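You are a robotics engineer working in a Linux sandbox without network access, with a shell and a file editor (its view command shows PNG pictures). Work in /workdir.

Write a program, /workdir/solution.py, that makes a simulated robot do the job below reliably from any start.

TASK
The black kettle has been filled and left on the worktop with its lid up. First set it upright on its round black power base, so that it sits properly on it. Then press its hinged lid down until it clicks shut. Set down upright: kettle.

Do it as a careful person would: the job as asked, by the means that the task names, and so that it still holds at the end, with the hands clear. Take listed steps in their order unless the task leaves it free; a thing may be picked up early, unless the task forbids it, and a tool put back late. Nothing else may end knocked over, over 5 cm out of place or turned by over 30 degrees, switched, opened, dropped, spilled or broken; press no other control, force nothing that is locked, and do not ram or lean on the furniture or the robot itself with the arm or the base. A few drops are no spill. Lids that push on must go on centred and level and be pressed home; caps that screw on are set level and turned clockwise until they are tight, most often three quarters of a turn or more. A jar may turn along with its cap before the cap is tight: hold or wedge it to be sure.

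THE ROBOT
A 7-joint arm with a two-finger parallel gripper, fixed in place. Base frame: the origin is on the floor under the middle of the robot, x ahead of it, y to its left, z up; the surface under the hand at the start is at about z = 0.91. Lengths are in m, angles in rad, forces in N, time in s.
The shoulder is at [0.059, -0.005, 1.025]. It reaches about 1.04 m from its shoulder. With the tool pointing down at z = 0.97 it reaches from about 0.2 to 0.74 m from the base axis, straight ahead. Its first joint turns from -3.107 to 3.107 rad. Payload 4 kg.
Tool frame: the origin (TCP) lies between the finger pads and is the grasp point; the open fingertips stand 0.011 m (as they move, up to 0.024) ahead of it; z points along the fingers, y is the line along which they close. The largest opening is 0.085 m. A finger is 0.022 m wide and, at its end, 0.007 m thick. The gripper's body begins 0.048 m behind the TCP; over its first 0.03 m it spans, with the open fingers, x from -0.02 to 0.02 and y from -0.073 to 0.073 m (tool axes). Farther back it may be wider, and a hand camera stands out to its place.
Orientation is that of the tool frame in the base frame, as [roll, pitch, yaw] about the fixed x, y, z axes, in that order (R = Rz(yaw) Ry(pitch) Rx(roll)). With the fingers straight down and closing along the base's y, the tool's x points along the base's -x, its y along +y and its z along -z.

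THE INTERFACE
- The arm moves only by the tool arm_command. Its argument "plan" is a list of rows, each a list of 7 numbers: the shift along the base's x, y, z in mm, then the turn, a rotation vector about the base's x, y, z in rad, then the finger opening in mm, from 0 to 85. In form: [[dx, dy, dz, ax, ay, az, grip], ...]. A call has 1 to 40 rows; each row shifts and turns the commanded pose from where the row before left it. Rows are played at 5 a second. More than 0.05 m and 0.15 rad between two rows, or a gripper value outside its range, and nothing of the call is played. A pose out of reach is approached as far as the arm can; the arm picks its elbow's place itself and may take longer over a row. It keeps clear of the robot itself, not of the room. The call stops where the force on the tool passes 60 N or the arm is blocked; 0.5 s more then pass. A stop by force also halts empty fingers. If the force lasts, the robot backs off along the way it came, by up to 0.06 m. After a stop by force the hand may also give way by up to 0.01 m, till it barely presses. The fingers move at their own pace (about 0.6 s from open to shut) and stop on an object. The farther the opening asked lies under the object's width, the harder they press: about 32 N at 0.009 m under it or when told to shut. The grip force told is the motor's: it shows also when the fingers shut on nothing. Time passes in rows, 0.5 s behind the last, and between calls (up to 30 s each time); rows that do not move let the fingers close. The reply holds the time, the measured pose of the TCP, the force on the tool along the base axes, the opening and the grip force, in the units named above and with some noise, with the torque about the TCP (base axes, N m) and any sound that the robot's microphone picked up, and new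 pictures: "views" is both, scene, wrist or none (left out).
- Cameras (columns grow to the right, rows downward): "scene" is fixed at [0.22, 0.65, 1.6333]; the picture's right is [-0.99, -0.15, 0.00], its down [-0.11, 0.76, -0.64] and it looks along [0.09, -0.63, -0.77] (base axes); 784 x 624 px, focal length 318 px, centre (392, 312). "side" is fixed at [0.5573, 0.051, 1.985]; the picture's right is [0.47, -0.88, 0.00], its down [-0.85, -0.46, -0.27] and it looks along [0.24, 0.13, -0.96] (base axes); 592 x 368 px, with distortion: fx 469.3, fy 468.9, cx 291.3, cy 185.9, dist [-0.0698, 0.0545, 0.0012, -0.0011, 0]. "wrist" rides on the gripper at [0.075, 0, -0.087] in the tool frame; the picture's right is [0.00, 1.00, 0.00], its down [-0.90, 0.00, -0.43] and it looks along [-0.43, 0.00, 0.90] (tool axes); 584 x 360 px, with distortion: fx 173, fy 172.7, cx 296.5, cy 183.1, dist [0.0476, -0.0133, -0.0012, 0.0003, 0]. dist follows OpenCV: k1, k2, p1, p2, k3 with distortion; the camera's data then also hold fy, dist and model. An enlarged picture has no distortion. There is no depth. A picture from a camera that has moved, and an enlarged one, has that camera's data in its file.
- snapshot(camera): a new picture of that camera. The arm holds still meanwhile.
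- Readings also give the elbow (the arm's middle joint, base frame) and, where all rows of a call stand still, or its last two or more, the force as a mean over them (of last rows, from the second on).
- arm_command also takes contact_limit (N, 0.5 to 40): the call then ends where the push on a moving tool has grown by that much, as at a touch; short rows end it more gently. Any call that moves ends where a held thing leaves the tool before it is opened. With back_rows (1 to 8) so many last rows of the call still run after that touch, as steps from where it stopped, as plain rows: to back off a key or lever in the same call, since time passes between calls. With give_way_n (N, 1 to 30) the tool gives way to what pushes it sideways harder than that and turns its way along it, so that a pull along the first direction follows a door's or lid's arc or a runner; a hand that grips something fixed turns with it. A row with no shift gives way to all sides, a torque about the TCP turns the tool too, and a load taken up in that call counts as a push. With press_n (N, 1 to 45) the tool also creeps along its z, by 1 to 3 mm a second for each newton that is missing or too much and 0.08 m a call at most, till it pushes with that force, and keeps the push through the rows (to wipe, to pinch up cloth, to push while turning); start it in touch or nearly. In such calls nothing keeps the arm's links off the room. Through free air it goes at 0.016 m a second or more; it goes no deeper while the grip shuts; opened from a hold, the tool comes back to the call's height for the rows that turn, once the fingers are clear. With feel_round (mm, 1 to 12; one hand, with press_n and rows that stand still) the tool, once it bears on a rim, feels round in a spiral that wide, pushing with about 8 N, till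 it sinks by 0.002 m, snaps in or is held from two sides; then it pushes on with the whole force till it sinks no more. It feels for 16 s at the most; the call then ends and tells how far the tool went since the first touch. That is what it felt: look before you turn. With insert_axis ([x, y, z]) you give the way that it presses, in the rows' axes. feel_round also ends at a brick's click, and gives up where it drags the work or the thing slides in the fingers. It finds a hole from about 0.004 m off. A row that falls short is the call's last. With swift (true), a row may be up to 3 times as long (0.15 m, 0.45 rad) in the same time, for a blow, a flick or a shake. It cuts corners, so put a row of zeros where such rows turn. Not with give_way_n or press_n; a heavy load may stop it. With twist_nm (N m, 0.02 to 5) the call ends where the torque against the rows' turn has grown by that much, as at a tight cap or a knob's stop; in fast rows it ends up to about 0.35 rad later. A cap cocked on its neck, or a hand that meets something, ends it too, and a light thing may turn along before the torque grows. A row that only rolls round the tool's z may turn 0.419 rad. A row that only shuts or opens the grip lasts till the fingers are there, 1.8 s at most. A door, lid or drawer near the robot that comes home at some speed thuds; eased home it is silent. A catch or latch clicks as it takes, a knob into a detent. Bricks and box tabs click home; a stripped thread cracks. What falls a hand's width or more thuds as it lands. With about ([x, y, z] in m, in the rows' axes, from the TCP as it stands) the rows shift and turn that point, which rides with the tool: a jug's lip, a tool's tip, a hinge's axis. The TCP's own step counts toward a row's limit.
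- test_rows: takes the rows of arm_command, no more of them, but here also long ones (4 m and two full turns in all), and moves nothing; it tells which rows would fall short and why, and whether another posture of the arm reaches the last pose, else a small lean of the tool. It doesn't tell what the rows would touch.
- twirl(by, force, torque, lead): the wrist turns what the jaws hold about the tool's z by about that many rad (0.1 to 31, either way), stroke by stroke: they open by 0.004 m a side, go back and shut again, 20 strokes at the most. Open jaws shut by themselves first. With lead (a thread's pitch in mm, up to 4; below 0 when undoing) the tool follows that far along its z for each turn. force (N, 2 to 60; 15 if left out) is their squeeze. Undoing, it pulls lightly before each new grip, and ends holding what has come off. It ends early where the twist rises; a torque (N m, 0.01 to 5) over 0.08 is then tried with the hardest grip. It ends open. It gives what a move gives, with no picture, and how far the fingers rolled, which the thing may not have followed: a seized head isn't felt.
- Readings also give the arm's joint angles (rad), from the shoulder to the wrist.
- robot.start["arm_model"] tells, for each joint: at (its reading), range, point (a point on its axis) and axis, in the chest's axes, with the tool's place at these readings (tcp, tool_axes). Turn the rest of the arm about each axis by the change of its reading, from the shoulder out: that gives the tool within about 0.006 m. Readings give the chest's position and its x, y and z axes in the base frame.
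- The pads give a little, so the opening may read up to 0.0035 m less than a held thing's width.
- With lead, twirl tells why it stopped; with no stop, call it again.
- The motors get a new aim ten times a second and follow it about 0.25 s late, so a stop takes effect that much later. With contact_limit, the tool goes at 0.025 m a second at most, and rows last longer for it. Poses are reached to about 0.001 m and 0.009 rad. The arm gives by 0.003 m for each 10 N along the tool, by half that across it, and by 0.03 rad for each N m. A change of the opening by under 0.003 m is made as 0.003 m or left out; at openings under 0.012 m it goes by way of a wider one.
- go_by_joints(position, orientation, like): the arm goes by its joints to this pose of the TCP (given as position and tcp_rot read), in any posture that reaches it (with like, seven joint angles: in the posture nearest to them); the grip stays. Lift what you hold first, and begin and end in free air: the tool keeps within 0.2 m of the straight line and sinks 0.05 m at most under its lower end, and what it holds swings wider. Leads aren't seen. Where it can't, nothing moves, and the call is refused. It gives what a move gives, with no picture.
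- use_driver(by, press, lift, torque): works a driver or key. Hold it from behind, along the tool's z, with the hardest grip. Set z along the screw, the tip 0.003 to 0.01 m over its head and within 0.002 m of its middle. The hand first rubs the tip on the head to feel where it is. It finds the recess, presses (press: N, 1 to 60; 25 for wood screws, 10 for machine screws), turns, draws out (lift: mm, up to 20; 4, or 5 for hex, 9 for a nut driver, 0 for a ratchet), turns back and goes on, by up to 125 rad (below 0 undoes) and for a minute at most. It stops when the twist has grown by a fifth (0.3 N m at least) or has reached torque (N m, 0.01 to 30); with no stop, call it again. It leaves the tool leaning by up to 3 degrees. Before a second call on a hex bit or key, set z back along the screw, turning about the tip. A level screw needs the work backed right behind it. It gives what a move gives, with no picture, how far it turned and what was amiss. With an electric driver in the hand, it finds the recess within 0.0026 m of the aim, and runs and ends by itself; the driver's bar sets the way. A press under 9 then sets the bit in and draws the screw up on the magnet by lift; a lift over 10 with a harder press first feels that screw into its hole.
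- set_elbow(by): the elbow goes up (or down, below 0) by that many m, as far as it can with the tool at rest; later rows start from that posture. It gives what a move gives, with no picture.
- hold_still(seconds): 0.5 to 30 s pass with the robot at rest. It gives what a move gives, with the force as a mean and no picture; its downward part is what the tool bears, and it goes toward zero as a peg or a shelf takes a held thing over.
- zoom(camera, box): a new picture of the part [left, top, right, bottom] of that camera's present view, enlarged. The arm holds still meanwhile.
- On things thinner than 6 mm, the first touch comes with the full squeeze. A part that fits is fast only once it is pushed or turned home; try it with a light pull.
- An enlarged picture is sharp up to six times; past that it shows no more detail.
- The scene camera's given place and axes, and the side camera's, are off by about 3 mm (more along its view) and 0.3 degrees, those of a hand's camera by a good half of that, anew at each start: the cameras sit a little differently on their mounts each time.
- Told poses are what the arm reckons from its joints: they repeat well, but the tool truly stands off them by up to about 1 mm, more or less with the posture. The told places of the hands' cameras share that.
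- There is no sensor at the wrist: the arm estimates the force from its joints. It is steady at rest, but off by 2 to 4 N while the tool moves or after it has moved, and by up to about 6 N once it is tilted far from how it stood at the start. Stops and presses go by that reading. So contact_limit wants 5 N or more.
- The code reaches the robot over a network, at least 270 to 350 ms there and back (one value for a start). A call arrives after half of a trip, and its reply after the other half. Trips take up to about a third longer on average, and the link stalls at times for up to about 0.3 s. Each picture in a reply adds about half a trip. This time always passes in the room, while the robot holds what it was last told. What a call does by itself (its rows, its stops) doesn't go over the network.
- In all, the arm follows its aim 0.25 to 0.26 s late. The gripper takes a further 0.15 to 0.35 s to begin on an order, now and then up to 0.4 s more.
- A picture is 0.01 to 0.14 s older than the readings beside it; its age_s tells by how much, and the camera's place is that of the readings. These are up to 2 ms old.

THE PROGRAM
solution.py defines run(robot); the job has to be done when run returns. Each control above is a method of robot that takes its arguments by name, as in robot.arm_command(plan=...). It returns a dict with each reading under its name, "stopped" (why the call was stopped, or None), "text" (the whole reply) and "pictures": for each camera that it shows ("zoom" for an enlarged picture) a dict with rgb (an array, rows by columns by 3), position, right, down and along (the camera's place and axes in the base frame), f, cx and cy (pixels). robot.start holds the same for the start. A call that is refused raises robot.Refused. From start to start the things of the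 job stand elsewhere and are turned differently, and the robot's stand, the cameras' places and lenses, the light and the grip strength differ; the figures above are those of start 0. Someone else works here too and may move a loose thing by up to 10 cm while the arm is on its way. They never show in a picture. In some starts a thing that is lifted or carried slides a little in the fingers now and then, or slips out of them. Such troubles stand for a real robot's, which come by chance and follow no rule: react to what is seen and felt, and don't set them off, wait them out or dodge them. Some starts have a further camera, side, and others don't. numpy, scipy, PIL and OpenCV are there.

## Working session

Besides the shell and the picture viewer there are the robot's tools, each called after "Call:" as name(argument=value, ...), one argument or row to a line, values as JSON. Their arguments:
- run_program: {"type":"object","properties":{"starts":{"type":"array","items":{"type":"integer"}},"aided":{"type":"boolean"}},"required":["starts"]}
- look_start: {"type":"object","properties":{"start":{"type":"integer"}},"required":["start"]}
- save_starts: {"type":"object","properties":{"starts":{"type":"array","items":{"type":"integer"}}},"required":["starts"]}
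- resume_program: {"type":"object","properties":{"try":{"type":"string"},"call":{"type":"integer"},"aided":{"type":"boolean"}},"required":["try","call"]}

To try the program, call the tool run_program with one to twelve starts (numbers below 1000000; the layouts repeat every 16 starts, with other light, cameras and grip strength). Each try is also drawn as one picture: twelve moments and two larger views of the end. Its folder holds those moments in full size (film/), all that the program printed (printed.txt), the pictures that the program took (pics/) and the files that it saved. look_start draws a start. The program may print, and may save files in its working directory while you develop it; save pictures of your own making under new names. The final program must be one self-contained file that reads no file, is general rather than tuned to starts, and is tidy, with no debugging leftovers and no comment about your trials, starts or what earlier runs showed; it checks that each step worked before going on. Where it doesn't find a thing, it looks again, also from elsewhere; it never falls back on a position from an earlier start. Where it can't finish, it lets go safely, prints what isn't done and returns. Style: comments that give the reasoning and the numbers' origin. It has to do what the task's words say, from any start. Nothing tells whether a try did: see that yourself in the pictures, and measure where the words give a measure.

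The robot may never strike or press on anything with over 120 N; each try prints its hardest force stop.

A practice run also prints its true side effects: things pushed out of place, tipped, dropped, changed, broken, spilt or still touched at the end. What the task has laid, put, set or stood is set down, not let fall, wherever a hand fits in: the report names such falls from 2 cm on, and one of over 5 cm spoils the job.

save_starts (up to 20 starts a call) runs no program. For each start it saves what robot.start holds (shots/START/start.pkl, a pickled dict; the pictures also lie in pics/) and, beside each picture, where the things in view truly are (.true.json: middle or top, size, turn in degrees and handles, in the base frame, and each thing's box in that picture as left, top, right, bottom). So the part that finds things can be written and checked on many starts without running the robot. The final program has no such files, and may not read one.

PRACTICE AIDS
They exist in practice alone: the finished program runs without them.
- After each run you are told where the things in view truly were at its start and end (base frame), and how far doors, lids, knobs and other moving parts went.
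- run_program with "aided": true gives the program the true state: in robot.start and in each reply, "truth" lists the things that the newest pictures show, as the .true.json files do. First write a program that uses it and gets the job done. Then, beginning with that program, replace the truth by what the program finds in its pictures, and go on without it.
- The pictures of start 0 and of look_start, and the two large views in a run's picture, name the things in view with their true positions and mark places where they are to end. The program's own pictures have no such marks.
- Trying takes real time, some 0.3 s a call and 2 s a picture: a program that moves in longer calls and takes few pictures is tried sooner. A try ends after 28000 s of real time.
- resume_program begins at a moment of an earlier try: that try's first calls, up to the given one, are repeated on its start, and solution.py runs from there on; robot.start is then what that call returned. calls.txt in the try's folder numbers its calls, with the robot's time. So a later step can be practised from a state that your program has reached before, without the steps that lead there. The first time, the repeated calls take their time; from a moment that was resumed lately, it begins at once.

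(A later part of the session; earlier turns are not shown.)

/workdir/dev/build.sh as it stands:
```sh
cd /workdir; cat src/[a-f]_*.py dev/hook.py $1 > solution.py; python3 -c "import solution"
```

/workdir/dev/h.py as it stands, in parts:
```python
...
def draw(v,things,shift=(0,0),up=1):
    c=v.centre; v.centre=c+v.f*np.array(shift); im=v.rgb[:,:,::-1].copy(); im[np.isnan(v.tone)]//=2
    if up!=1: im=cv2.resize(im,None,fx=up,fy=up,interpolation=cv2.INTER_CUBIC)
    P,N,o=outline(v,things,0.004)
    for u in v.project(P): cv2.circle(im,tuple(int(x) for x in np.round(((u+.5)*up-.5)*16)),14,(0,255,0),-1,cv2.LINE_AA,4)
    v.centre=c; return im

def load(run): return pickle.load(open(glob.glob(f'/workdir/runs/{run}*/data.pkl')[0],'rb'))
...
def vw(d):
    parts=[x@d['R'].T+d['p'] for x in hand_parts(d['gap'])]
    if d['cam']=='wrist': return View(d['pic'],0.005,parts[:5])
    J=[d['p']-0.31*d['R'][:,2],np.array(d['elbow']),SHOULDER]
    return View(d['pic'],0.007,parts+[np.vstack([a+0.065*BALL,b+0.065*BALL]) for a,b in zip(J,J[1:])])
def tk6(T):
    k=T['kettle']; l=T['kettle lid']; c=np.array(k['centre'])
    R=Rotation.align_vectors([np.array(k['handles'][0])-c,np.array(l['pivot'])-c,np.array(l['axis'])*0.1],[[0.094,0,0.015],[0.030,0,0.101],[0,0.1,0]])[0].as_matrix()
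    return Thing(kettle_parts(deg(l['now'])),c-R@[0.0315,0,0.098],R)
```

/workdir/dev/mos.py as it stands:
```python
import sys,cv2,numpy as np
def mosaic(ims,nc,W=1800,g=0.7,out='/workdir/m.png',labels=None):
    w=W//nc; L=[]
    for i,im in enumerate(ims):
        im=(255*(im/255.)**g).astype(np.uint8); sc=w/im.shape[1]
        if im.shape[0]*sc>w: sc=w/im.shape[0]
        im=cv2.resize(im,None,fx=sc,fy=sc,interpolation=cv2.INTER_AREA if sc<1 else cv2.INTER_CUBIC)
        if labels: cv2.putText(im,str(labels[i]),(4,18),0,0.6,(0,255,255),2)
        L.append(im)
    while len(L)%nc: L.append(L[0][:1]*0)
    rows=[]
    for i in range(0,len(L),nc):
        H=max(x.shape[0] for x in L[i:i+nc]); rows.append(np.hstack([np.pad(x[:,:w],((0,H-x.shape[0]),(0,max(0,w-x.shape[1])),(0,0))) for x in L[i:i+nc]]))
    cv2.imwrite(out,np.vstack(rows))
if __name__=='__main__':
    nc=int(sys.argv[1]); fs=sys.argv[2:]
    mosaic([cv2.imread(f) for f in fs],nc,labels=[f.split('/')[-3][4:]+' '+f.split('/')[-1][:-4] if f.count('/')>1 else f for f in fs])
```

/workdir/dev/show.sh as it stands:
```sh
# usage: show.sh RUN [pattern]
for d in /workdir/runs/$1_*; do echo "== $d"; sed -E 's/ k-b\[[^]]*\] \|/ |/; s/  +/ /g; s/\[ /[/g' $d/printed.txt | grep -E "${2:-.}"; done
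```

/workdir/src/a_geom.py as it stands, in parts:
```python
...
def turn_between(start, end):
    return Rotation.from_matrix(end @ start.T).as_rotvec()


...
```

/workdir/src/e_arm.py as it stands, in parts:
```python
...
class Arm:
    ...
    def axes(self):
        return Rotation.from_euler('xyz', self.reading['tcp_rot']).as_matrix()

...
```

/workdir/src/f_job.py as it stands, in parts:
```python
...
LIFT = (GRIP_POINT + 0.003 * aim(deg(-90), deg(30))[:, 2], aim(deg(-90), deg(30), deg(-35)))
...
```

```bash
cd /workdir && sh dev/show.sh 020 'hold|match|STOP|ready|swing' | sed -E 's/K \[[^]]*\] //; s/lid82 //' | cut -c1-170 | awk '/==/{n=0} n++<19'
```

```text
== /workdir/runs/020_start13
 swing [-0.7 -0.1 -0.6 1.2 -0.1 2. -3.1] [-0.2 -0.4 0. 1.8 -0.1 0.9 0.1] far top 1.42 low 1.22
 swing [-0.2 -0.4 0. 1.8 -0.1 0.9 0.1] [0.2 -0.6 -0. 2. 0.1 0.7 -0.1] far top 1.42 low 1.26
 swing [0.2 -0.6 -0. 2. 0.1 0.7 -0.1] [-0.3 0. 0. 1.5 -0.1 0.7 0.1] far top 1.48 low 1.26
 swing [-0.3 0. 0. 1.5 -0.1 0.7 0.1] [-0.5 0.3 -0. 1.2 -1. 1.6 1.8] far top 1.47 low 1.20
 36.0 ready y157 ln[0. 0.] s0.67 B s0.58 | eK[0 1 0] ey0.0 eB[2 1] T k-b[-178 309 0] ln[0. 0.2] by52 | F[0 0 -2] g47.3/0 q[-0.5 0.5 -0. 1.8 -1.1 1.2 2.5]
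 51.0 match 0.0 -6.0
 51.0 hold y160 ln[1.3 1.4] s0.71 B s0.35 | eK[1 2 -1] ey0.3 eB[-1 5] T k-b[-175 316 36] ln[0.9 1.2] by52 | F[0 0 -15] g45.1/20
 56.8 match -3.0 -3.0
 56.8 hold y133 ln[-1.3 -0.4] s0.64 B s0.03 | eK[1 5 -5] ey0.8 eB[0 4] T k-b[-148 236 35] ln[-0.6 -0.5] by52 | F[1 0 -16] g45.1/20
 62.8 match -3.0 0.0
 62.8 hold y105 ln[0.4 -0.1] s0.65 B s0.00 | eK[3 1 -5] ey0.4 eB[0 4] T k-b[-121 154 36] ln[0.8 0. ] by52 | F[-2 3 -16] g45.1/21
 68.7 match -3.0 0.0
 68.7 hold y105 ln[-0.1 -0.1] s0.63 B s0.54 | eK[4 1 -6] ey0.5 eB[-2 6] T k-b[-49 85 38] ln[0.6 -0. ] by52 | F[0 4 -15] g45.1/21
 73.3 match -3.0 -3.0
 73.3 hold y105 ln[-0.2 -0.3] s0.62 B s0.56 | eK[3 2 -6] ey-0.1 eB[-1 7] T k-b[-9 43 37] ln[0.8 -0.3] by52 | F[1 4 -15] g45.1/21
 76.8 match -6.0 0.0
 76.8 hold y105 ln[0.2 -0.3] s0.63 B s0.53 | eK[4 2 -5] ey0.1 eB[0 5] T k-b[10 22 25] ln[1.1 -0.6] by53 | F[-2 4 -12] g45.1/21
 STOP stopped in row 8: the arm was blocked; the commanded pose is now the measured one
== /workdir/runs/020_start14
 swing [-0.2 0.3 -0.6 0.9 0.2 2.1 2.9] [-0.2 -0.4 0. 1.8 -0. 0.9 0.1] far top 1.53 low 1.23
 swing [-0.2 -0.4 0. 1.8 -0. 0.9 0.1] [0.4 -0.5 0. 2. 0.2 0.7 -0.2] far top 1.43 low 1.26
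 swing [0.4 -0.5 0. 2. 0.2 0.7 -0.2] [-0.2 -0.2 0. 1.7 -0. 0.8 0.1] far top 1.44 low 1.26
 swing [-0.2 -0.2 0. 1.7 -0. 0.8 0.1] [0.4 -0. -0.1 1.6 0.3 0.5 -0.1] far top 1.44 low 1.25
 30.1 ready y108 ln[0. -0.] s0.62 B s0.66 | eK[0 2 0] ey0.2 eB[0 0] T k-b[-103 297 0] ln[0.1 -0.1] by58 | F[2 0 -1] g47.3/0 q[0.2 0.4 -0.4 2.2 2.6 0.5 -2.4]
 45.3 match 3.0 -6.0
 45.3 hold y108 ln[2. -1.2] s0.54 B s0.63 | eK[-2 1 -5] ey-0.6 eB[0 2] T k-b[-103 296 37] ln[2.4 -0.6] by58 | F[1 1 -15] g44.1/19
 50.4 match -18.0 -24.0
 50.4 hold y108 ln[-0.6 -0. ] s0.25 B s0.68 | eK[-34 -20 -11] ey-22.2 eB[5 7] T k-b[-109 214 21] ln[-0.7 -1.4] by58 | F[1 2 -15] g45.5/26
 56.8 match 15.0 0.0
 56.8 hold y158 ln[0.1 -0.7] s0.67 B s0.57 | eK[4 4 -6] ey0.2 eB[0 8] T k-b[-92 191 44] ln[0.6 -0.7] by58 | F[1 2 -16] g45.2/25
 62.1 match 3.0 0.0
 62.1 hold y137 ln[0.5 0.9] s0.63 B s0.35 | eK[3 -1 1] ey-0.6 eB[1 0] T k-b[-45 94 38] ln[0.1 1.1] by58 | F[2 3 -15] g45.2/25
 66.9 match 3.0 0.0
 66.9 hold y136 ln[0.2 -0.2] s0.63 B s0.54 | eK[1 -2 2] ey-0.4 eB[3 -2] T k-b[-4 40 33] ln[-0.4 0.5] by58 | F[2 0 -16] g45.2/24
 70.4 match 0.0 0.0
 70.4 hold y133 ln[-0.1 -0.8] s0.63 B s0.64 | eK[0 -1 1] ey-1.0 eB[4 -3] T k-b[16 13 32] ln[-0.3 -0.3] by58 | F[1 1 -15] g45.2/24
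 75.1 match 3.0 0.0
== /workdir/runs/020_start2
 swing [0.2 0.2 -0. 0.9 0. 2.1 2.9] [-0.2 -0.4 0. 1.8 -0.1 0.9 0.1] far top 1.53 low 1.24
 swing [-0.2 -0.4 0. 1.8 -0.1 0.9 0.1] [0.5 -0.5 0. 1.9 0.2 0.8 -0.3] far top 1.43 low 1.26
 swing [0.5 -0.5 0. 1.9 0.2 0.8 -0.3] [-0.1 -0.2 0. 1.7 -0. 0.8 0. ] far top 1.44 low 1.26
 swing [-0.1 -0.2 0. 1.7 -0. 0.8 0. ] [0.6 -0.2 -0. 1.8 0.2 0.5 0.1] far top 1.44 low 1.25
 31.9 ready y119 ln[-0. -0.] s0.68 B s0.68 | eK[-2 -1 0] ey-0.3 eB[-2 1] T k-b[-164 319 0] ln[0. 0.1] by55 | F[0 0 0] g47.2/0 q[-1.7 -0.4 -2. 2.4 0.6 -0.6 -0.5]
 46.3 match -3.0 -3.0
 46.3 hold y118 ln[0.7 -0.7] s0.62 B s0.61 | eK[-3 0 -2] ey-0.6 eB[-4 1] T k-b[-166 317 37] ln[1.4 -0.5] by55 | F[1 0 -13] g44.8/19
 51.3 match 0.0 -6.0
 51.3 hold y110 ln[-0.9 -0.8] s0.54 B s0.55 | eK[-4 -1 -9] ey-1.4 eB[-9 8] T k-b[-143 235 33] ln[0.4 0.1] by55 | F[-1 1 -13] g45.2/19
 55.9 match 0.0 -3.0
 55.9 hold y105 ln[0.4 -0.4] s0.59 B s0.41 | eK[0 0 -10] ey-0.3 eB[-8 8] T k-b[-122 153 43] ln[1.2 0.1] by55 | F[0 1 -14] g45.2/19
 60.2 match -6.0 0.0
 60.2 hold y101 ln[0.6 -1.6] s0.56 B s0.09 | eK[0 0 -8] ey-0.3 eB[-7 9] T k-b[-63 87 43] ln[1.3 -1. ] by55 | F[-1 3 -12] g45.2/17
 64.9 match -6.0 -3.0
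 64.9 hold y102 ln[0.3 -1.5] s0.58 B s0.68 | eK[0 -1 -3] ey0.3 eB[-2 2] T k-b[-22 47 41] ln[0.3 -1.2] by56 | F[0 0 -12] g45.6/18
 68.4 match -6.0 -15.0
 68.4 hold y102 ln[-0.9 -2.3] s0.45 B s0.73 | eK[-1 2 -15] ey0.1 eB[-11 13] T k-b[-8 29 36] ln[0.3 -1.8] by62 | F[0 3 -12] g45.6/18
 72.4 match -6.0 0.0
```

```bash
cd /workdir && cat > dev/t11.py <<'EOF'
exec(open('/workdir/dev/h.py').read())
ims=[];L=[]
for run,idx in (('020_start2',(0,2)),('020_start13',(0,5)),('020_start14',(0,1,2)),('018_start3',(0,)),('019_start13',(5,))):
    D=load(run); H=[i for i,d in enumerate(D) if d['cam']=='wrist' and 0.035<d['gap']<0.0462 and abs(d['R'][2,1])>0.4]
    for j in idx:
        d=D[H[j]]; v=vw(d); v.tone=np.nan_to_num(v.tone); im=draw(v,[tk6(d['truth'])],up=2)
        ims.append(im[200:,380:]); L.append(f'{run} {j}')
mosaic(ims,3,labels=L,g=0.7)
EOF
python3 dev/t11.py
```

```text
(no output)
```

View /workdir/m.png

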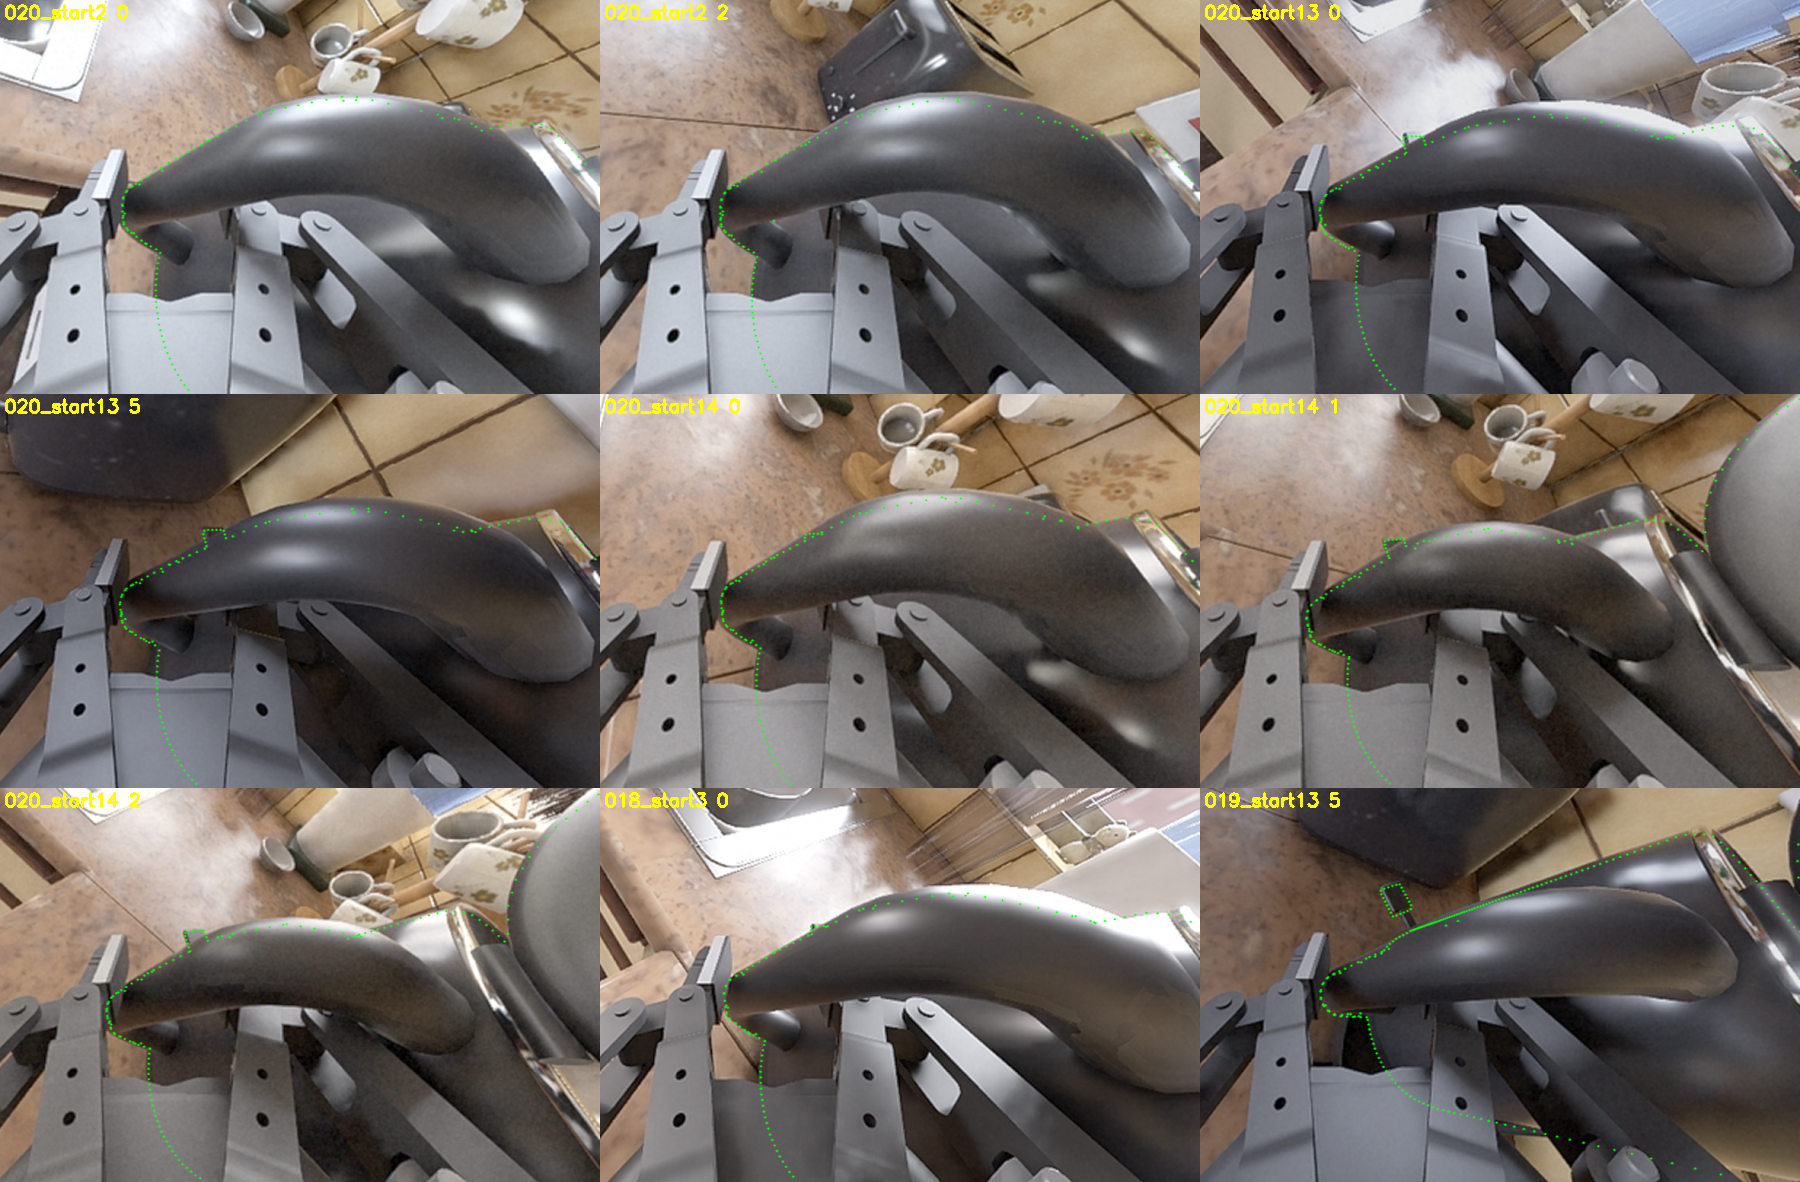

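```bash
cd /workdir && cat > dev/t12.py <<'EOF'
exec(open('/workdir/dev/h.py').read())
for run in sys.argv[1:]:
    D=load(run); print(run)
    for d in D:
        if d['cam']=='scene' and d.get('tag') in('match','hold','step'):
            k=tk6(d['truth']); h=(d['p']-k.foot)@k.axes; R=k.axes.T@d['R']; dv=np.degrees(turn_between(R,LIFT[1]))
            print(round(d['time']),'tcp',(d['p']*1000).round(),'pitch %.1f roll %.1f'%(np.degrees(np.arcsin(-d['R'][2,2])),np.degrees(np.arcsin(d['R'][2,1]))),'hold',(h*1000).round(),dv.round(1),'foot z',round(k.foot[2]*1000-910),'elbow',np.round(d['elbow'],2))
EOF
python3 dev/t12.py 020_start13 019_start13 020_start14; sed -n 36,50p runs/020_start13/calls.txt
```

```text
020_start13
51 tcp [ 594.  140. 1043.] pitch 29.9 roll 29.7 hold [124.  -4.  99.] [-1.2  0.9  2.3] foot z 36 elbow [ 0.25 -0.07  1.39]
57 tcp [ 659.  110. 1044.] pitch 31.5 roll 28.2 hold [125.  -4.  98.] [-1.   0.6  2.4] foot z 35 elbow [ 0.22 -0.04  1.41]
63 tcp [ 739.   56. 1044.] pitch 30.8 roll 29.5 hold [125.  -4. 100.] [-0.8  0.8  2.4] foot z 36 elbow [0.24 0.   1.41]
69 tcp [ 810.  -14. 1046.] pitch 31.0 roll 29.0 hold [125.  -4.  99.] [-1.   1.   2.5] foot z 38 elbow [ 0.29 -0.05  1.38]
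73 tcp [ 851.  -55. 1046.] pitch 31.4 roll 29.1 hold [124.  -4. 100.] [-1.1  1.2  3.1] foot z 37 elbow [ 0.32 -0.05  1.35]
77 tcp [ 872.  -76. 1032.] pitch 31.6 roll 29.2 hold [125.  -5.  99.] [-1.   1.2  2.4] foot z 25 elbow [ 0.34 -0.06  1.33]
81 tcp [ 857.  -96. 1030.] pitch 32.5 roll 28.9 hold [124.  -5.  99.] [-3.2  1.4  6.7] foot z 24 elbow [ 0.33 -0.07  1.34]
84 tcp [ 850. -107. 1032.] pitch 34.3 roll 26.9 hold [124.  -4.  99.] [-4.7  1.9  8.9] foot z 23 elbow [ 0.33 -0.07  1.34]
88 tcp [ 849. -116. 1029.] pitch 35.3 roll 26.6 hold [125.  -5.  99.] [-4.6  2.6  9.9] foot z 21 elbow [ 0.34 -0.07  1.33]
019_start13
50 tcp [ 594.  140. 1043.] pitch 30.2 roll 29.4 hold [125.  -4. 100.] [-1.2  1.6  2.2] foot z 37 elbow [ 0.25 -0.07  1.39]
54 tcp [ 643.   87. 1042.] pitch 31.3 roll 28.3 hold [124.  -4. 100.] [-1.2  1.2  2.7] foot z 32 elbow [ 0.25 -0.08  1.39]
58 tcp [ 691.   32. 1043.] pitch 31.9 roll 27.5 hold [124.  -4.  99.] [-2.   1.2  4. ] foot z 33 elbow [ 0.27 -0.09  1.38]
64 tcp [ 753.  -45. 1041.] pitch 32.0 roll 28.0 hold [124.  -4. 100.] [-2.3  1.   4.9] foot z 31 elbow [ 0.32 -0.13  1.33]
68 tcp [ 819. -113. 1033.] pitch 32.5 roll 27.3 hold [124.  -4. 100.] [-3.1  1.9  6. ] foot z 23 elbow [ 0.38 -0.17  1.24]
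72 tcp [ 822. -118. 1033.] pitch 33.0 roll 26.7 hold [123.  -3. 102.] [-4.8  2.6 21.4] foot z 22 elbow [ 0.34 -0.13  1.31]
76 tcp [ 815. -127. 1038.] pitch 30.4 roll 27.1 hold [122.  -5. 104.] [ 0.2  2.8 25.4] foot z 24 elbow [ 0.33 -0.14  1.32]
79 tcp [ 810. -130. 1050.] pitch 25.8 roll 28.0 hold [122.  -5. 108.] [ 8.1  0.4 26.3] foot z 28 elbow [ 0.32 -0.15  1.32]
020_start14
45 tcp [ 682.  270. 1044.] pitch 30.3 roll 29.8 hold [125.  -2. 101.] [0.2 2.4 0.6] foot z 37 elbow [0.23 0.06 1.41]
50 tcp [ 642.  164. 1049.] pitch 28.9 roll 28.2 hold [123.  -6. 117.] [2.7 1.3 6. ] foot z 21 elbow [ 0.23 -0.18  1.36]
57 tcp [ 619.   97. 1070.] pitch 28.7 roll 28.8 hold [123.  -7. 117.] [2.  2.  6.3] foot z 44 elbow [ 0.22 -0.24  1.33]
62 tcp [ 690.   31. 1065.] pitch 27.8 roll 28.8 hold [122.  -7. 117.] [1.2 1.6 9.5] foot z 38 elbow [ 0.21 -0.23  1.34]
67 tcp [ 734.  -20. 1061.] pitch 29.2 roll 28.2 hold [123.  -7. 117.] [ 0.5  1.5 10.4] foot z 33 elbow [ 0.23 -0.23  1.33]
70 tcp [ 759.  -43. 1059.] pitch 29.1 roll 27.8 hold [123.  -6. 117.] [1.4 2.  8.9] foot z 32 elbow [ 0.25 -0.23  1.32]
75 tcp [ 769.  -42. 1060.] pitch 28.2 roll 28.1 hold [123.  -7. 117.] [-0.2  2.  12.2] foot z 33 elbow [ 0.24 -0.21  1.34]
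78 tcp [ 763.  -46. 1056.] pitch 29.9 roll 28.1 hold [123.  -6. 117.] [-0.4  1.9 13.7] foot z 30 elbow [ 0.24 -0.2   1.35]
81 tcp [ 759.  -50. 1056.] pitch 30.2 roll 27.8 hold [122.  -6. 117.] [-0.5  1.6 13.6] foot z 29 elbow [ 0.23 -0.2   1.35]
84 tcp [ 759.  -52. 1057.] pitch 30.3 roll 27.5 hold [122.  -7. 117.] [-0.6  1.7 13.8] foot z 29 elbow [ 0.23 -0.2   1.35]
36 76.8 s arm_command
37 77.1 s zoom
38 77.5 s zoom
39 80.8 s arm_command
40 81.1 s zoom
41 81.5 s zoom
42 84.4 s arm_command
43 84.7 s zoom
44 85.2 s zoom
45 87.8 s arm_command
46 88.1 s zoom
47 88.6 s zoom
48 91.8 s arm_command
49 94.1 s arm_command
50 97.4 s arm_command
```

```bash
cd /workdir && cat > dev/x3.py <<'EOF'
def run(robot):
    def show(tag, r):
        print(tag, np.round(np.array(r['position']) * 1000), np.degrees(r['tcp_rot']), np.round(r['force']), np.array(r['ft_torque']), np.round(r['joint angles'], 2).tolist(), np.round(r['elbow'], 2).tolist(), (r.get('stopped') or '')[:50])
    g = 39
    mv = lambda x, y, z, n=3: robot.arm_command(plan=[[x / n, y / n, z / n, 0, 0, 0, g]] * n + [[0, 0, 0, 0, 0, 0, g]] * 4)
    show('start', mv(0, 0, 0))
    show('up 20', mv(0, 0, 20))
    for i in range(4):
        show('out 10', mv(10, 0, 0))
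    show('wait', robot.hold_still(seconds=3))
    for i in range(3):
        show('elbow', robot.set_elbow(by=-0.04))
        show('rest', mv(0, 0, 0))
    show('up 10', mv(0, 0, 10))
    show('back', mv(-40, 0, 0))
EOF
sh dev/build.sh dev/x3.py
```

```text
(no output)
```

Call:
resume_program(
  try="020_start13",
  call=35,
)

```text
start 13: the program ran to its end; ended at 111 s after 15 calls; force stops 0; side effects: kettle is still touched; picture: runs/021_start13/film.png
truly, at the start (base frame, m): kettle middle [0.68, 0.1, 1.008], turned 157.0 degrees; kettle base top [0.887, -0.221, 0.927], turned 52.0 degrees; kettle lid middle [0.659, 0.108, 1.166], turned to 81.9 degrees (shut 0.0, open 82.0); hob power key middle [0.367, -0.063, 0.916], slid to -0.0 (shut 0.0, open 0.002); hob minus key middle [0.339, -0.091, 0.916], slid to -0.0 (shut 0.0, open 0.002); hob plus key middle [0.31, -0.12, 0.916], slid to -0.0 (shut 0.0, open 0.002); hob one zone key middle [0.268, -0.162, 0.916], slid to -0.0 (shut 0.0, open 0.002); pan lid middle [0.438, -0.269, 1.021], turned -135.0 degrees; hob two zone key middle [0.24, -0.19, 0.916], slid to -0.0 (shut 0.0, open 0.002); hob three zone key middle [0.211, -0.218, 0.916], slid to -0.0 (shut 0.0, open 0.002); saucepan middle [0.422, -0.322, 0.967], turned -107.0 degrees; dryer dial middle [0.371, -0.043, 0.762], turned to 0.0 degrees (shut 0.0, open 300.0); hob four zone key middle [0.183, -0.247, 0.916], slid to -0.0 (shut 0.0, open 0.002); kettle switch middle [0.695, 0.198, 0.932], turned to -0.0 degrees (shut 0.0, open 14.0); pan lid middle [0.643, -0.325, 1.031], turned -135.0 degrees
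truly, at the end (base frame, m): kettle middle [0.877, -0.144, 1.031], turned 109.0 degrees; kettle base top [0.887, -0.221, 0.927], turned 52.0 degrees; kettle lid middle [0.869, -0.121, 1.189], turned to 81.8 degrees (shut 0.0, open 82.0); kettle switch middle [0.961, -0.091, 0.955], turned to 0.0 degrees (shut 0.0, open 14.0); kettle cord middle [0.86, -0.217, 1.021]; toaster browning dial middle [0.927, 0.084, 0.948], turned to 100.0 degrees (shut 0.0, open 250.0); toaster lever middle [1.016, 0.038, 1.037], slid to -0.0 (shut 0.0, open 0.076); toaster middle [1.037, 0.016, 1.005], turned -135.0 degrees; kettle base middle [0.887, -0.221, 0.921], turned 52.0 degrees; toaster cancel button middle [0.972, 0.124, 0.948], slid to -0.0 (shut 0.0, open 0.002); kettle plug middle [0.981, -0.254, 1.2], turned -135.0 degrees; cooker isolator switch middle [1.047, -0.198, 1.195], turned to 16.0 degrees (shut 0.0, open 16.0); kettle socket switch middle [1.023, -0.222, 1.2], turned to 16.0 degrees (shut 0.0, open 16.0); coffee cup middle [1.047, 0.221, 1.018], turned 82.0 degrees; pan lid middle [0.643, -0.325, 1.031], turned -135.0 degrees; stew pan middle [0.643, -0.325, 0.964], turned -135.0 degrees
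truly, parts that move: kettle lid turns from 0 (shut) to 82 (open) degrees: 81.9 at the start, 81.8 to 81.9 on the way, 81.8 at the end; hob power key slides from 0 (shut) to 2 (open) mm: -0 at the start, -0 to -0 on the way, -0 at the end; hob minus key slides from 0 (shut) to 2 (open) mm: -0 at the start, -0 to -0 on the way, -0 at the end; hob plus key slides from 0 (shut) to 2 (open) mm: -0 at the start, -0 to -0 on the way, -0 at the end; hob one zone key slides from 0 (shut) to 2 (open) mm: -0 at the start, -0 to -0 on the way, -0 at the end; hob two zone key slides from 0 (shut) to 2 (open) mm: -0 at the start, -0 to -0 on the way, -0 at the end; hob three zone key slides from 0 (shut) to 2 (open) mm: -0 at the start, -0 to -0 on the way, -0 at the end; dryer dial turns from 0 (shut) to 300 (open) degrees: 0 at the start, 0 to 0 on the way, 0 at the end
start [ 851.  -55. 1046.] [136.5 -44.8  65.1] [ -0.   4. -16.] [ 1.   0.4 -0.5] [-0.18, 0.68, 0.04, 1.38, -1.35, 0.38, 2.14] [0.32, -0.05, 1.35] 
up 20 [ 852.  -55. 1049.] [138.2 -44.5  63.9] [ -2.   2. -15.] [ 1.1  0.3 -0.4] [-0.15, 0.68, 0.1, 1.35, -1.27, 0.42, 2.03] [0.32, -0.04, 1.35] 
out 10 [ 862.  -55. 1033.] [139.1 -43.5  63.2] [ -1.   3. -14.] [ 0.8 -0.  -0.4] [-0.14, 0.72, 0.11, 1.32, -1.24, 0.42, 2.0] [0.33, -0.04, 1.34] stopped in row 7: the arm was blocked; the command
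out 10 [ 871.  -54. 1031.] [139.5 -43.5  63. ] [ -2.   5. -13.] [ 0.7  0.1 -0.5] [-0.12, 0.74, 0.13, 1.28, -1.21, 0.43, 1.95] [0.34, -0.04, 1.34] 
out 10 [ 881.  -54. 1031.] [139.5 -43.5  62.9] [ -2.   2. -14.] [ 1.1  0.2 -0.1] [-0.11, 0.76, 0.16, 1.23, -1.19, 0.45, 1.9] [0.35, -0.04, 1.33] 
out 10 [ 891.  -54. 1030.] [139.4 -43.4  63. ] [ -3.   3. -13.] [ 0.8 -0.1 -0.3] [-0.1, 0.78, 0.18, 1.19, -1.17, 0.46, 1.87] [0.36, -0.04, 1.32] 
wait [ 891.  -54. 1030.] [139.5 -43.4  63. ] [ -3.   4. -13.] [ 0.8 -0.1 -0.3] [-0.1, 0.78, 0.18, 1.19, -1.17, 0.46, 1.86] [0.36, -0.04, 1.32] 
elbow [ 891.  -54. 1030.] [139.5 -43.4  63. ] [ -3.   3. -12.] [ 0.8  0.  -0.3] [-0.09, 0.78, 0.18, 1.18, -1.18, 0.47, 1.87] [0.36, -0.03, 1.32] 
rest [ 891.  -54. 1030.] [139.5 -43.4  63. ] [ -3.   3. -12.] [ 0.8  0.  -0.3] [-0.09, 0.78, 0.18, 1.18, -1.18, 0.47, 1.87] [0.36, -0.03, 1.32] 
elbow [ 891.  -54. 1030.] [139.5 -43.4  63. ] [ -3.   3. -12.] [ 0.8  0.  -0.3] [-0.09, 0.78, 0.18, 1.18, -1.18, 0.47, 1.87] [0.36, -0.03, 1.32] 
rest [ 891.  -54. 1030.] [139.5 -43.4  63. ] [ -3.   3. -12.] [ 0.9  0.  -0.3] [-0.09, 0.78, 0.18, 1.18, -1.18, 0.47, 1.87] [0.36, -0.03, 1.32] 
elbow [ 891.  -54. 1030.] [139.5 -43.4  63. ] [ -3.   3. -12.] [ 0.8  0.  -0.3] [-0.09, 0.78, 0.18, 1.18, -1.18, 0.47, 1.87] [0.36, -0.03, 1.32] 
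rest [ 891.  -54. 1030.] [139.5 -43.4  63. ] [ -3.   3. -12.] [ 0.9  0.  -0.2] [-0.09, 0.78, 0.18, 1.18, -1.18, 0.47, 1.87] [0.36, -0.03, 1.32] 
up 10 [ 891.  -54. 1031.] [140.2 -43.1  62.5] [ -2.   3. -11.] [ 0.8  0.1 -0.2] [-0.08, 0.79, 0.2, 1.17, -1.15, 0.48, 1.83] [0.36, -0.03, 1.32] 
back [ 851.  -54. 1031.] [140.8 -43.3  62.3] [  0.   4. -15.] [1.2 0.4 0.1] [-0.14, 0.7, 0.11, 1.34, -1.22, 0.43, 1.97] [0.33, -0.04, 1.35]
```

```bash
cd /workdir && cat > dev/x3.py <<'EOF'
def run(robot):
    def show(tag, r):
        print(tag, np.round(np.array(r['position']) * 1000), np.degrees(r['tcp_rot']), np.round(r['force']), np.round(r['joint angles'], 2).tolist(), np.round(r['elbow'], 2).tolist(), (r.get('stopped') or '')[:50])
    g = 39
    mv = lambda x, y, z, n=4: robot.arm_command(plan=[[x / n, y / n, z / n, 0, 0, 0, g]] * n + [[0, 0, 0, 0, 0, 0, g]] * 3)
    show('start', mv(0, 0, 0))
    for i in range(3):
        r = robot.set_elbow(by=-0.035); show('elbow', r)
    print(r['text'])
    show('up 20', mv(0, 0, 20))
    show('in', mv(70, -70, 0, 10))
    show('in', mv(40, -40, 0, 10))
    for i in range(4):
        show('out 15', mv(15, 0, 0))
        show('up 5', mv(0, 0, 5))
    show('back', mv(-60, 0, 0, 10))
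EOF
sh dev/build.sh dev/x3.py; sed -n 26,33p runs/020_start13/calls.txt
```

```text
26 57.6 s zoom
27 62.8 s arm_command
28 63.2 s zoom
29 63.7 s zoom
30 68.7 s arm_command
31 69.0 s zoom
32 69.5 s zoom
33 73.3 s arm_command
```

Call:
resume_program(
  try="020_start13",
  call=29,
)

```text
start 13: the program ran to its end; ended at 106 s after 16 calls; force stops 0; side effects: kettle is still touched; picture: runs/022_start13/film.png
truly, at the start (base frame, m): kettle middle [0.68, 0.1, 1.008], turned 157.0 degrees; kettle base top [0.887, -0.221, 0.927], turned 52.0 degrees; kettle lid middle [0.659, 0.108, 1.166], turned to 81.9 degrees (shut 0.0, open 82.0); hob power key middle [0.367, -0.063, 0.916], slid to -0.0 (shut 0.0, open 0.002); hob minus key middle [0.339, -0.091, 0.916], slid to -0.0 (shut 0.0, open 0.002); hob plus key middle [0.31, -0.12, 0.916], slid to -0.0 (shut 0.0, open 0.002); hob one zone key middle [0.268, -0.162, 0.916], slid to -0.0 (shut 0.0, open 0.002); pan lid middle [0.438, -0.269, 1.021], turned -135.0 degrees; hob two zone key middle [0.24, -0.19, 0.916], slid to -0.0 (shut 0.0, open 0.002); hob three zone key middle [0.211, -0.218, 0.916], slid to -0.0 (shut 0.0, open 0.002); saucepan middle [0.422, -0.322, 0.967], turned -107.0 degrees; dryer dial middle [0.371, -0.043, 0.762], turned to 0.0 degrees (shut 0.0, open 300.0); hob four zone key middle [0.183, -0.247, 0.916], slid to -0.0 (shut 0.0, open 0.002); kettle switch middle [0.695, 0.198, 0.932], turned to -0.0 degrees (shut 0.0, open 14.0); pan lid middle [0.643, -0.325, 1.031], turned -135.0 degrees
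truly, at the end (base frame, m): kettle middle [0.877, -0.143, 1.031], turned 109.0 degrees; kettle base top [0.887, -0.221, 0.927], turned 52.0 degrees; kettle lid middle [0.87, -0.116, 1.189], turned to 81.9 degrees (shut 0.0, open 82.0); kettle switch middle [0.96, -0.091, 0.953], turned to 0.0 degrees (shut 0.0, open 14.0); kettle cord middle [0.862, -0.219, 1.02]; toaster browning dial middle [0.927, 0.084, 0.948], turned to 100.0 degrees (shut 0.0, open 250.0); toaster lever middle [1.016, 0.038, 1.037], slid to -0.0 (shut 0.0, open 0.076); toaster middle [1.037, 0.016, 1.005], turned -135.0 degrees; kettle base middle [0.887, -0.221, 0.921], turned 52.0 degrees; toaster cancel button middle [0.972, 0.124, 0.948], slid to -0.0 (shut 0.0, open 0.002); kettle plug middle [0.981, -0.254, 1.2], turned -135.0 degrees; cooker isolator switch middle [1.047, -0.198, 1.195], turned to 16.0 degrees (shut 0.0, open 16.0); kettle socket switch middle [1.023, -0.222, 1.2], turned to 16.0 degrees (shut 0.0, open 16.0); coffee cup middle [1.047, 0.221, 1.018], turned 82.0 degrees; pan lid middle [0.643, -0.325, 1.031], turned -135.0 degrees; stew pan middle [0.643, -0.325, 0.964], turned -135.0 degrees
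truly, parts that move: kettle lid turns from 0 (shut) to 82 (open) degrees: 81.9 at the start, 81.8 to 81.9 on the way, 81.9 at the end; hob power key slides from 0 (shut) to 2 (open) mm: -0 at the start, -0 to -0 on the way, -0 at the end; hob minus key slides from 0 (shut) to 2 (open) mm: -0 at the start, -0 to -0 on the way, -0 at the end; hob plus key slides from 0 (shut) to 2 (open) mm: -0 at the start, -0 to -0 on the way, -0 at the end; hob one zone key slides from 0 (shut) to 2 (open) mm: -0 at the start, -0 to -0 on the way, -0 at the end; hob two zone key slides from 0 (shut) to 2 (open) mm: -0 at the start, -0 to -0 on the way, -0 at the end; hob three zone key slides from 0 (shut) to 2 (open) mm: -0 at the start, -0 to -0 on the way, -0 at the end; dryer dial turns from 0 (shut) to 300 (open) degrees: 0 at the start, 0 to 0 on the way, 0 at the end
start [ 739.   57. 1044.] [136.4 -44.6  65.3] [ -2.   4. -16.] [0.04, 0.44, 0.04, 1.83, -2.24, 0.24, 2.96] [0.24, 0.0, 1.41] 
elbow [ 739.   56. 1045.] [136.4 -44.5  65.4] [ -1.   2. -15.] [0.31, 0.45, 0.42, 1.84, -2.04, 0.37, 2.66] [0.24, 0.05, 1.4] 
elbow [ 740.   56. 1045.] [136.3 -44.5  65.4] [ -1.   2. -15.] [0.31, 0.45, 0.42, 1.84, -2.04, 0.38, 2.66] [0.24, 0.05, 1.4] 
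elbow [ 740.   56. 1045.] [136.3 -44.5  65.4] [ -1.   2. -15.] [0.31, 0.45, 0.42, 1.84, -2.04, 0.38, 2.66] [0.24, 0.05, 1.4] 
time: 74.1
position: [0.7395, 0.0559, 1.045]
tcp_rot: [2.379, -0.777, 1.141]
force: [-1.0, 2.2, -15.0]
ft_torque: [1.0, 0.33, -0.25]
finger_gap: 0.0451
grip_force: 20.6
joint angles: [0.307, 0.452, 0.424, 1.843, -2.037, 0.375, 2.665]
elbow: [0.239, 0.0511, 1.4019]
chest position: [0.0004, -0.0001, 1.0249]
chest axes: [[1.0, 0.0, -0.0004], [0.0, 1.0, 0.0], [0.0004, 0.0, 1.0]]
up 20 [ 739.   57. 1064.] [136.4 -44.5  65.4] [ -0.   2. -16.] [0.28, 0.42, 0.38, 1.81, -1.9, 0.33, 2.54] [0.23, 0.04, 1.41] 
in [ 810.  -14. 1063.] [136.3 -44.3  65.5] [ -0.   3. -16.] [0.1, 0.57, 0.38, 1.55, -1.59, 0.47, 2.25] [0.29, 0.02, 1.38] 
in [ 850.  -53. 1064.] [136.5 -44.5  65.3] [ -3.   4. -15.] [0.03, 0.67, 0.42, 1.37, -1.48, 0.56, 2.11] [0.32, 0.0, 1.35] 
out 15 [ 865.  -54. 1063.] [136.4 -44.6  65.2] [ -2.   4. -15.] [0.03, 0.71, 0.42, 1.31, -1.46, 0.57, 2.05] [0.34, 0.0, 1.34] 
up 5 [ 866.  -53. 1063.] [136.9 -44.4  64.9] [ -2.   4. -16.] [0.04, 0.71, 0.43, 1.3, -1.44, 0.57, 2.03] [0.34, 0.0, 1.34] 
out 15 [ 881.  -53. 1058.] [137.  -43.9  64.9] [  0.   3. -13.] [0.04, 0.75, 0.45, 1.23, -1.4, 0.58, 1.97] [0.35, 0.01, 1.33] 
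up 5 [ 882.  -53. 1030.] [139.2 -42.5  63.7] [ -0.   4. -10.] [0.03, 0.79, 0.43, 1.23, -1.38, 0.58, 1.97] [0.36, 0.0, 1.32] stopped in row 7: the arm was blocked; the command
out 15 [ 896.  -53. 1029.] [139.3 -42.2  63.5] [ -3.   6. -11.] [0.04, 0.82, 0.46, 1.16, -1.34, 0.59, 1.9] [0.37, 0.01, 1.31] 
up 5 [ 896.  -53. 1029.] [139.8 -42.1  63.1] [ -1.   4. -12.] [0.04, 0.82, 0.46, 1.15, -1.33, 0.6, 1.87] [0.37, 0.01, 1.31] 
out 15 [ 912.  -53. 1029.] [139.8 -42.   63.2] [-1.  3. -9.] [0.04, 0.86, 0.48, 1.08, -1.3, 0.62, 1.81] [0.38, 0.01, 1.3] 
up 5 [ 912.  -53. 1029.] [140.  -41.8  63. ] [ -1.   2. -10.] [0.04, 0.87, 0.48, 1.07, -1.29, 0.62, 1.8] [0.38, 0.01, 1.3] 
back [ 851.  -53. 1030.] [140.8 -42.2  62.7] [ -1.   3. -15.] [0.04, 0.72, 0.43, 1.34, -1.4, 0.58, 2.03] [0.34, 0.0, 1.34]
```

```bash
cd /workdir && ls && ls dev src && wc -l src/*.py && cat src/a_geom.py src/b_shapes.py
```

```text
dev
m.png
m1.png
m_scene.png
m_side.png
pics
runs
shots
solution.py
src
start0
tab.py
dev:
build.sh
clr.py
e1.py
e2.py
e3.py
e4.py
e5.py
e6.py
e7.py
e8.py
h.py
hook.py
kin.py
lib.py
mos.py
off.py
shape0.py
show.sh
t1.py
t10.py
t11.py
t12.py
t2.py
t3.py
t4.py
t5.py
t6.py
t7.py
t8.py
t9.py
tri.py
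v13.py
vg.py
x1.py
x2.py
x3.py

src:
a_geom.py
b_shapes.py
c_view.py
d_find.py
e_arm.py
f_job.py
   47 src/a_geom.py
   26 src/b_shapes.py
  167 src/c_view.py
  114 src/d_find.py
  107 src/e_arm.py
  330 src/f_job.py
  791 total
import cv2
import numpy as np
from scipy import ndimage
from scipy.spatial.transform import Rotation

UP = np.array([0.0, 0.0, 1.0])
TOP = 0.91
deg = np.radians


def unit(v):
    return v / np.linalg.norm(v, axis=-1, keepdims=True)


def level(angle):
    return np.stack([np.cos(angle), np.sin(angle), np.zeros_like(angle)], -1)


def bearing(v):
    return np.arctan2(v[..., 1], v[..., 0])


def apart(a, b):
    return np.linalg.norm((a - b)[..., :2], axis=-1)


def wrap(angle):
    return (angle + np.pi) % (2 * np.pi) - np.pi


def turn(vector):
    return Rotation.from_rotvec(vector).as_matrix()


def turn_between(start, end):
    return Rotation.from_matrix(end @ start.T).as_rotvec()


def ring(radius, height, n=40):
    return radius * level(np.arange(n) * 2 * np.pi / n) + height * UP


def box(xs, ys, zs):
    return np.array([[x, y, z] for x in xs for y in ys for z in zs], float)


BALL = np.vstack([ring(np.cos(e), np.sin(e), 8) for e in (-1.2, -0.6, 0, 0.6, 1.2)])


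HANDLE = np.array([(60, 178), (80, 181), (98, 180), (114, 172), (121, 158), (125, 113),
                   (126, 71), (119, 53), (104, 43), (74, 38)]) / 1000
BAR = 0.011
HINGE = np.array([0.0615, 0, 0.199])
LID_UP = deg(82)
RIM, SEAT = 0.023, 0.017


def kettle_parts(lid):
    body = np.vstack([ring(r, z) for r, z in ((76, 0), (78, 4), (78, 16), (60.5, 191), (57, 196))])
    spout = np.vstack([box([x], (-y, y), [z]) for x, y, z in ((-75, 4, 199), (-52, 25, 198), (-64, 5, 165))])
    switch = box((97, 125), (-11.5, 11.5), (20, 25)) @ turn(deg(-60) * UP).T
    plate = np.vstack([ring(58, 198.5), ring(58, 201), [(-13, 0, 213)]])
    plate[:, 0] = np.maximum(plate[:, 0], -42)
    knob = np.vstack([ring(11, 217, 16), ring(11, 225, 16)]) + (-13, 0, 0)
    hoops = [ring(BAR, 0, 16) @ turn([0, np.arctan2(dr, dz), 0]).T + (r, 0, z)
             for (r, z), (dr, dz) in zip(HANDLE, np.gradient(HANDLE, axis=0))]
    return ([p / 1000 for p in (body, spout, switch)]
            + [(p / 1000 - HINGE) @ turn([0, lid, 0]).T + HINGE for p in (plate, knob)]
            + [np.vstack(pair) for pair in zip(hoops, hoops[1:])])


def base_parts():
    return [np.vstack([ring(r, z, 48) for r, z in ((90, 0), (90, 12), (88.5, 23))]) / 1000]
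```

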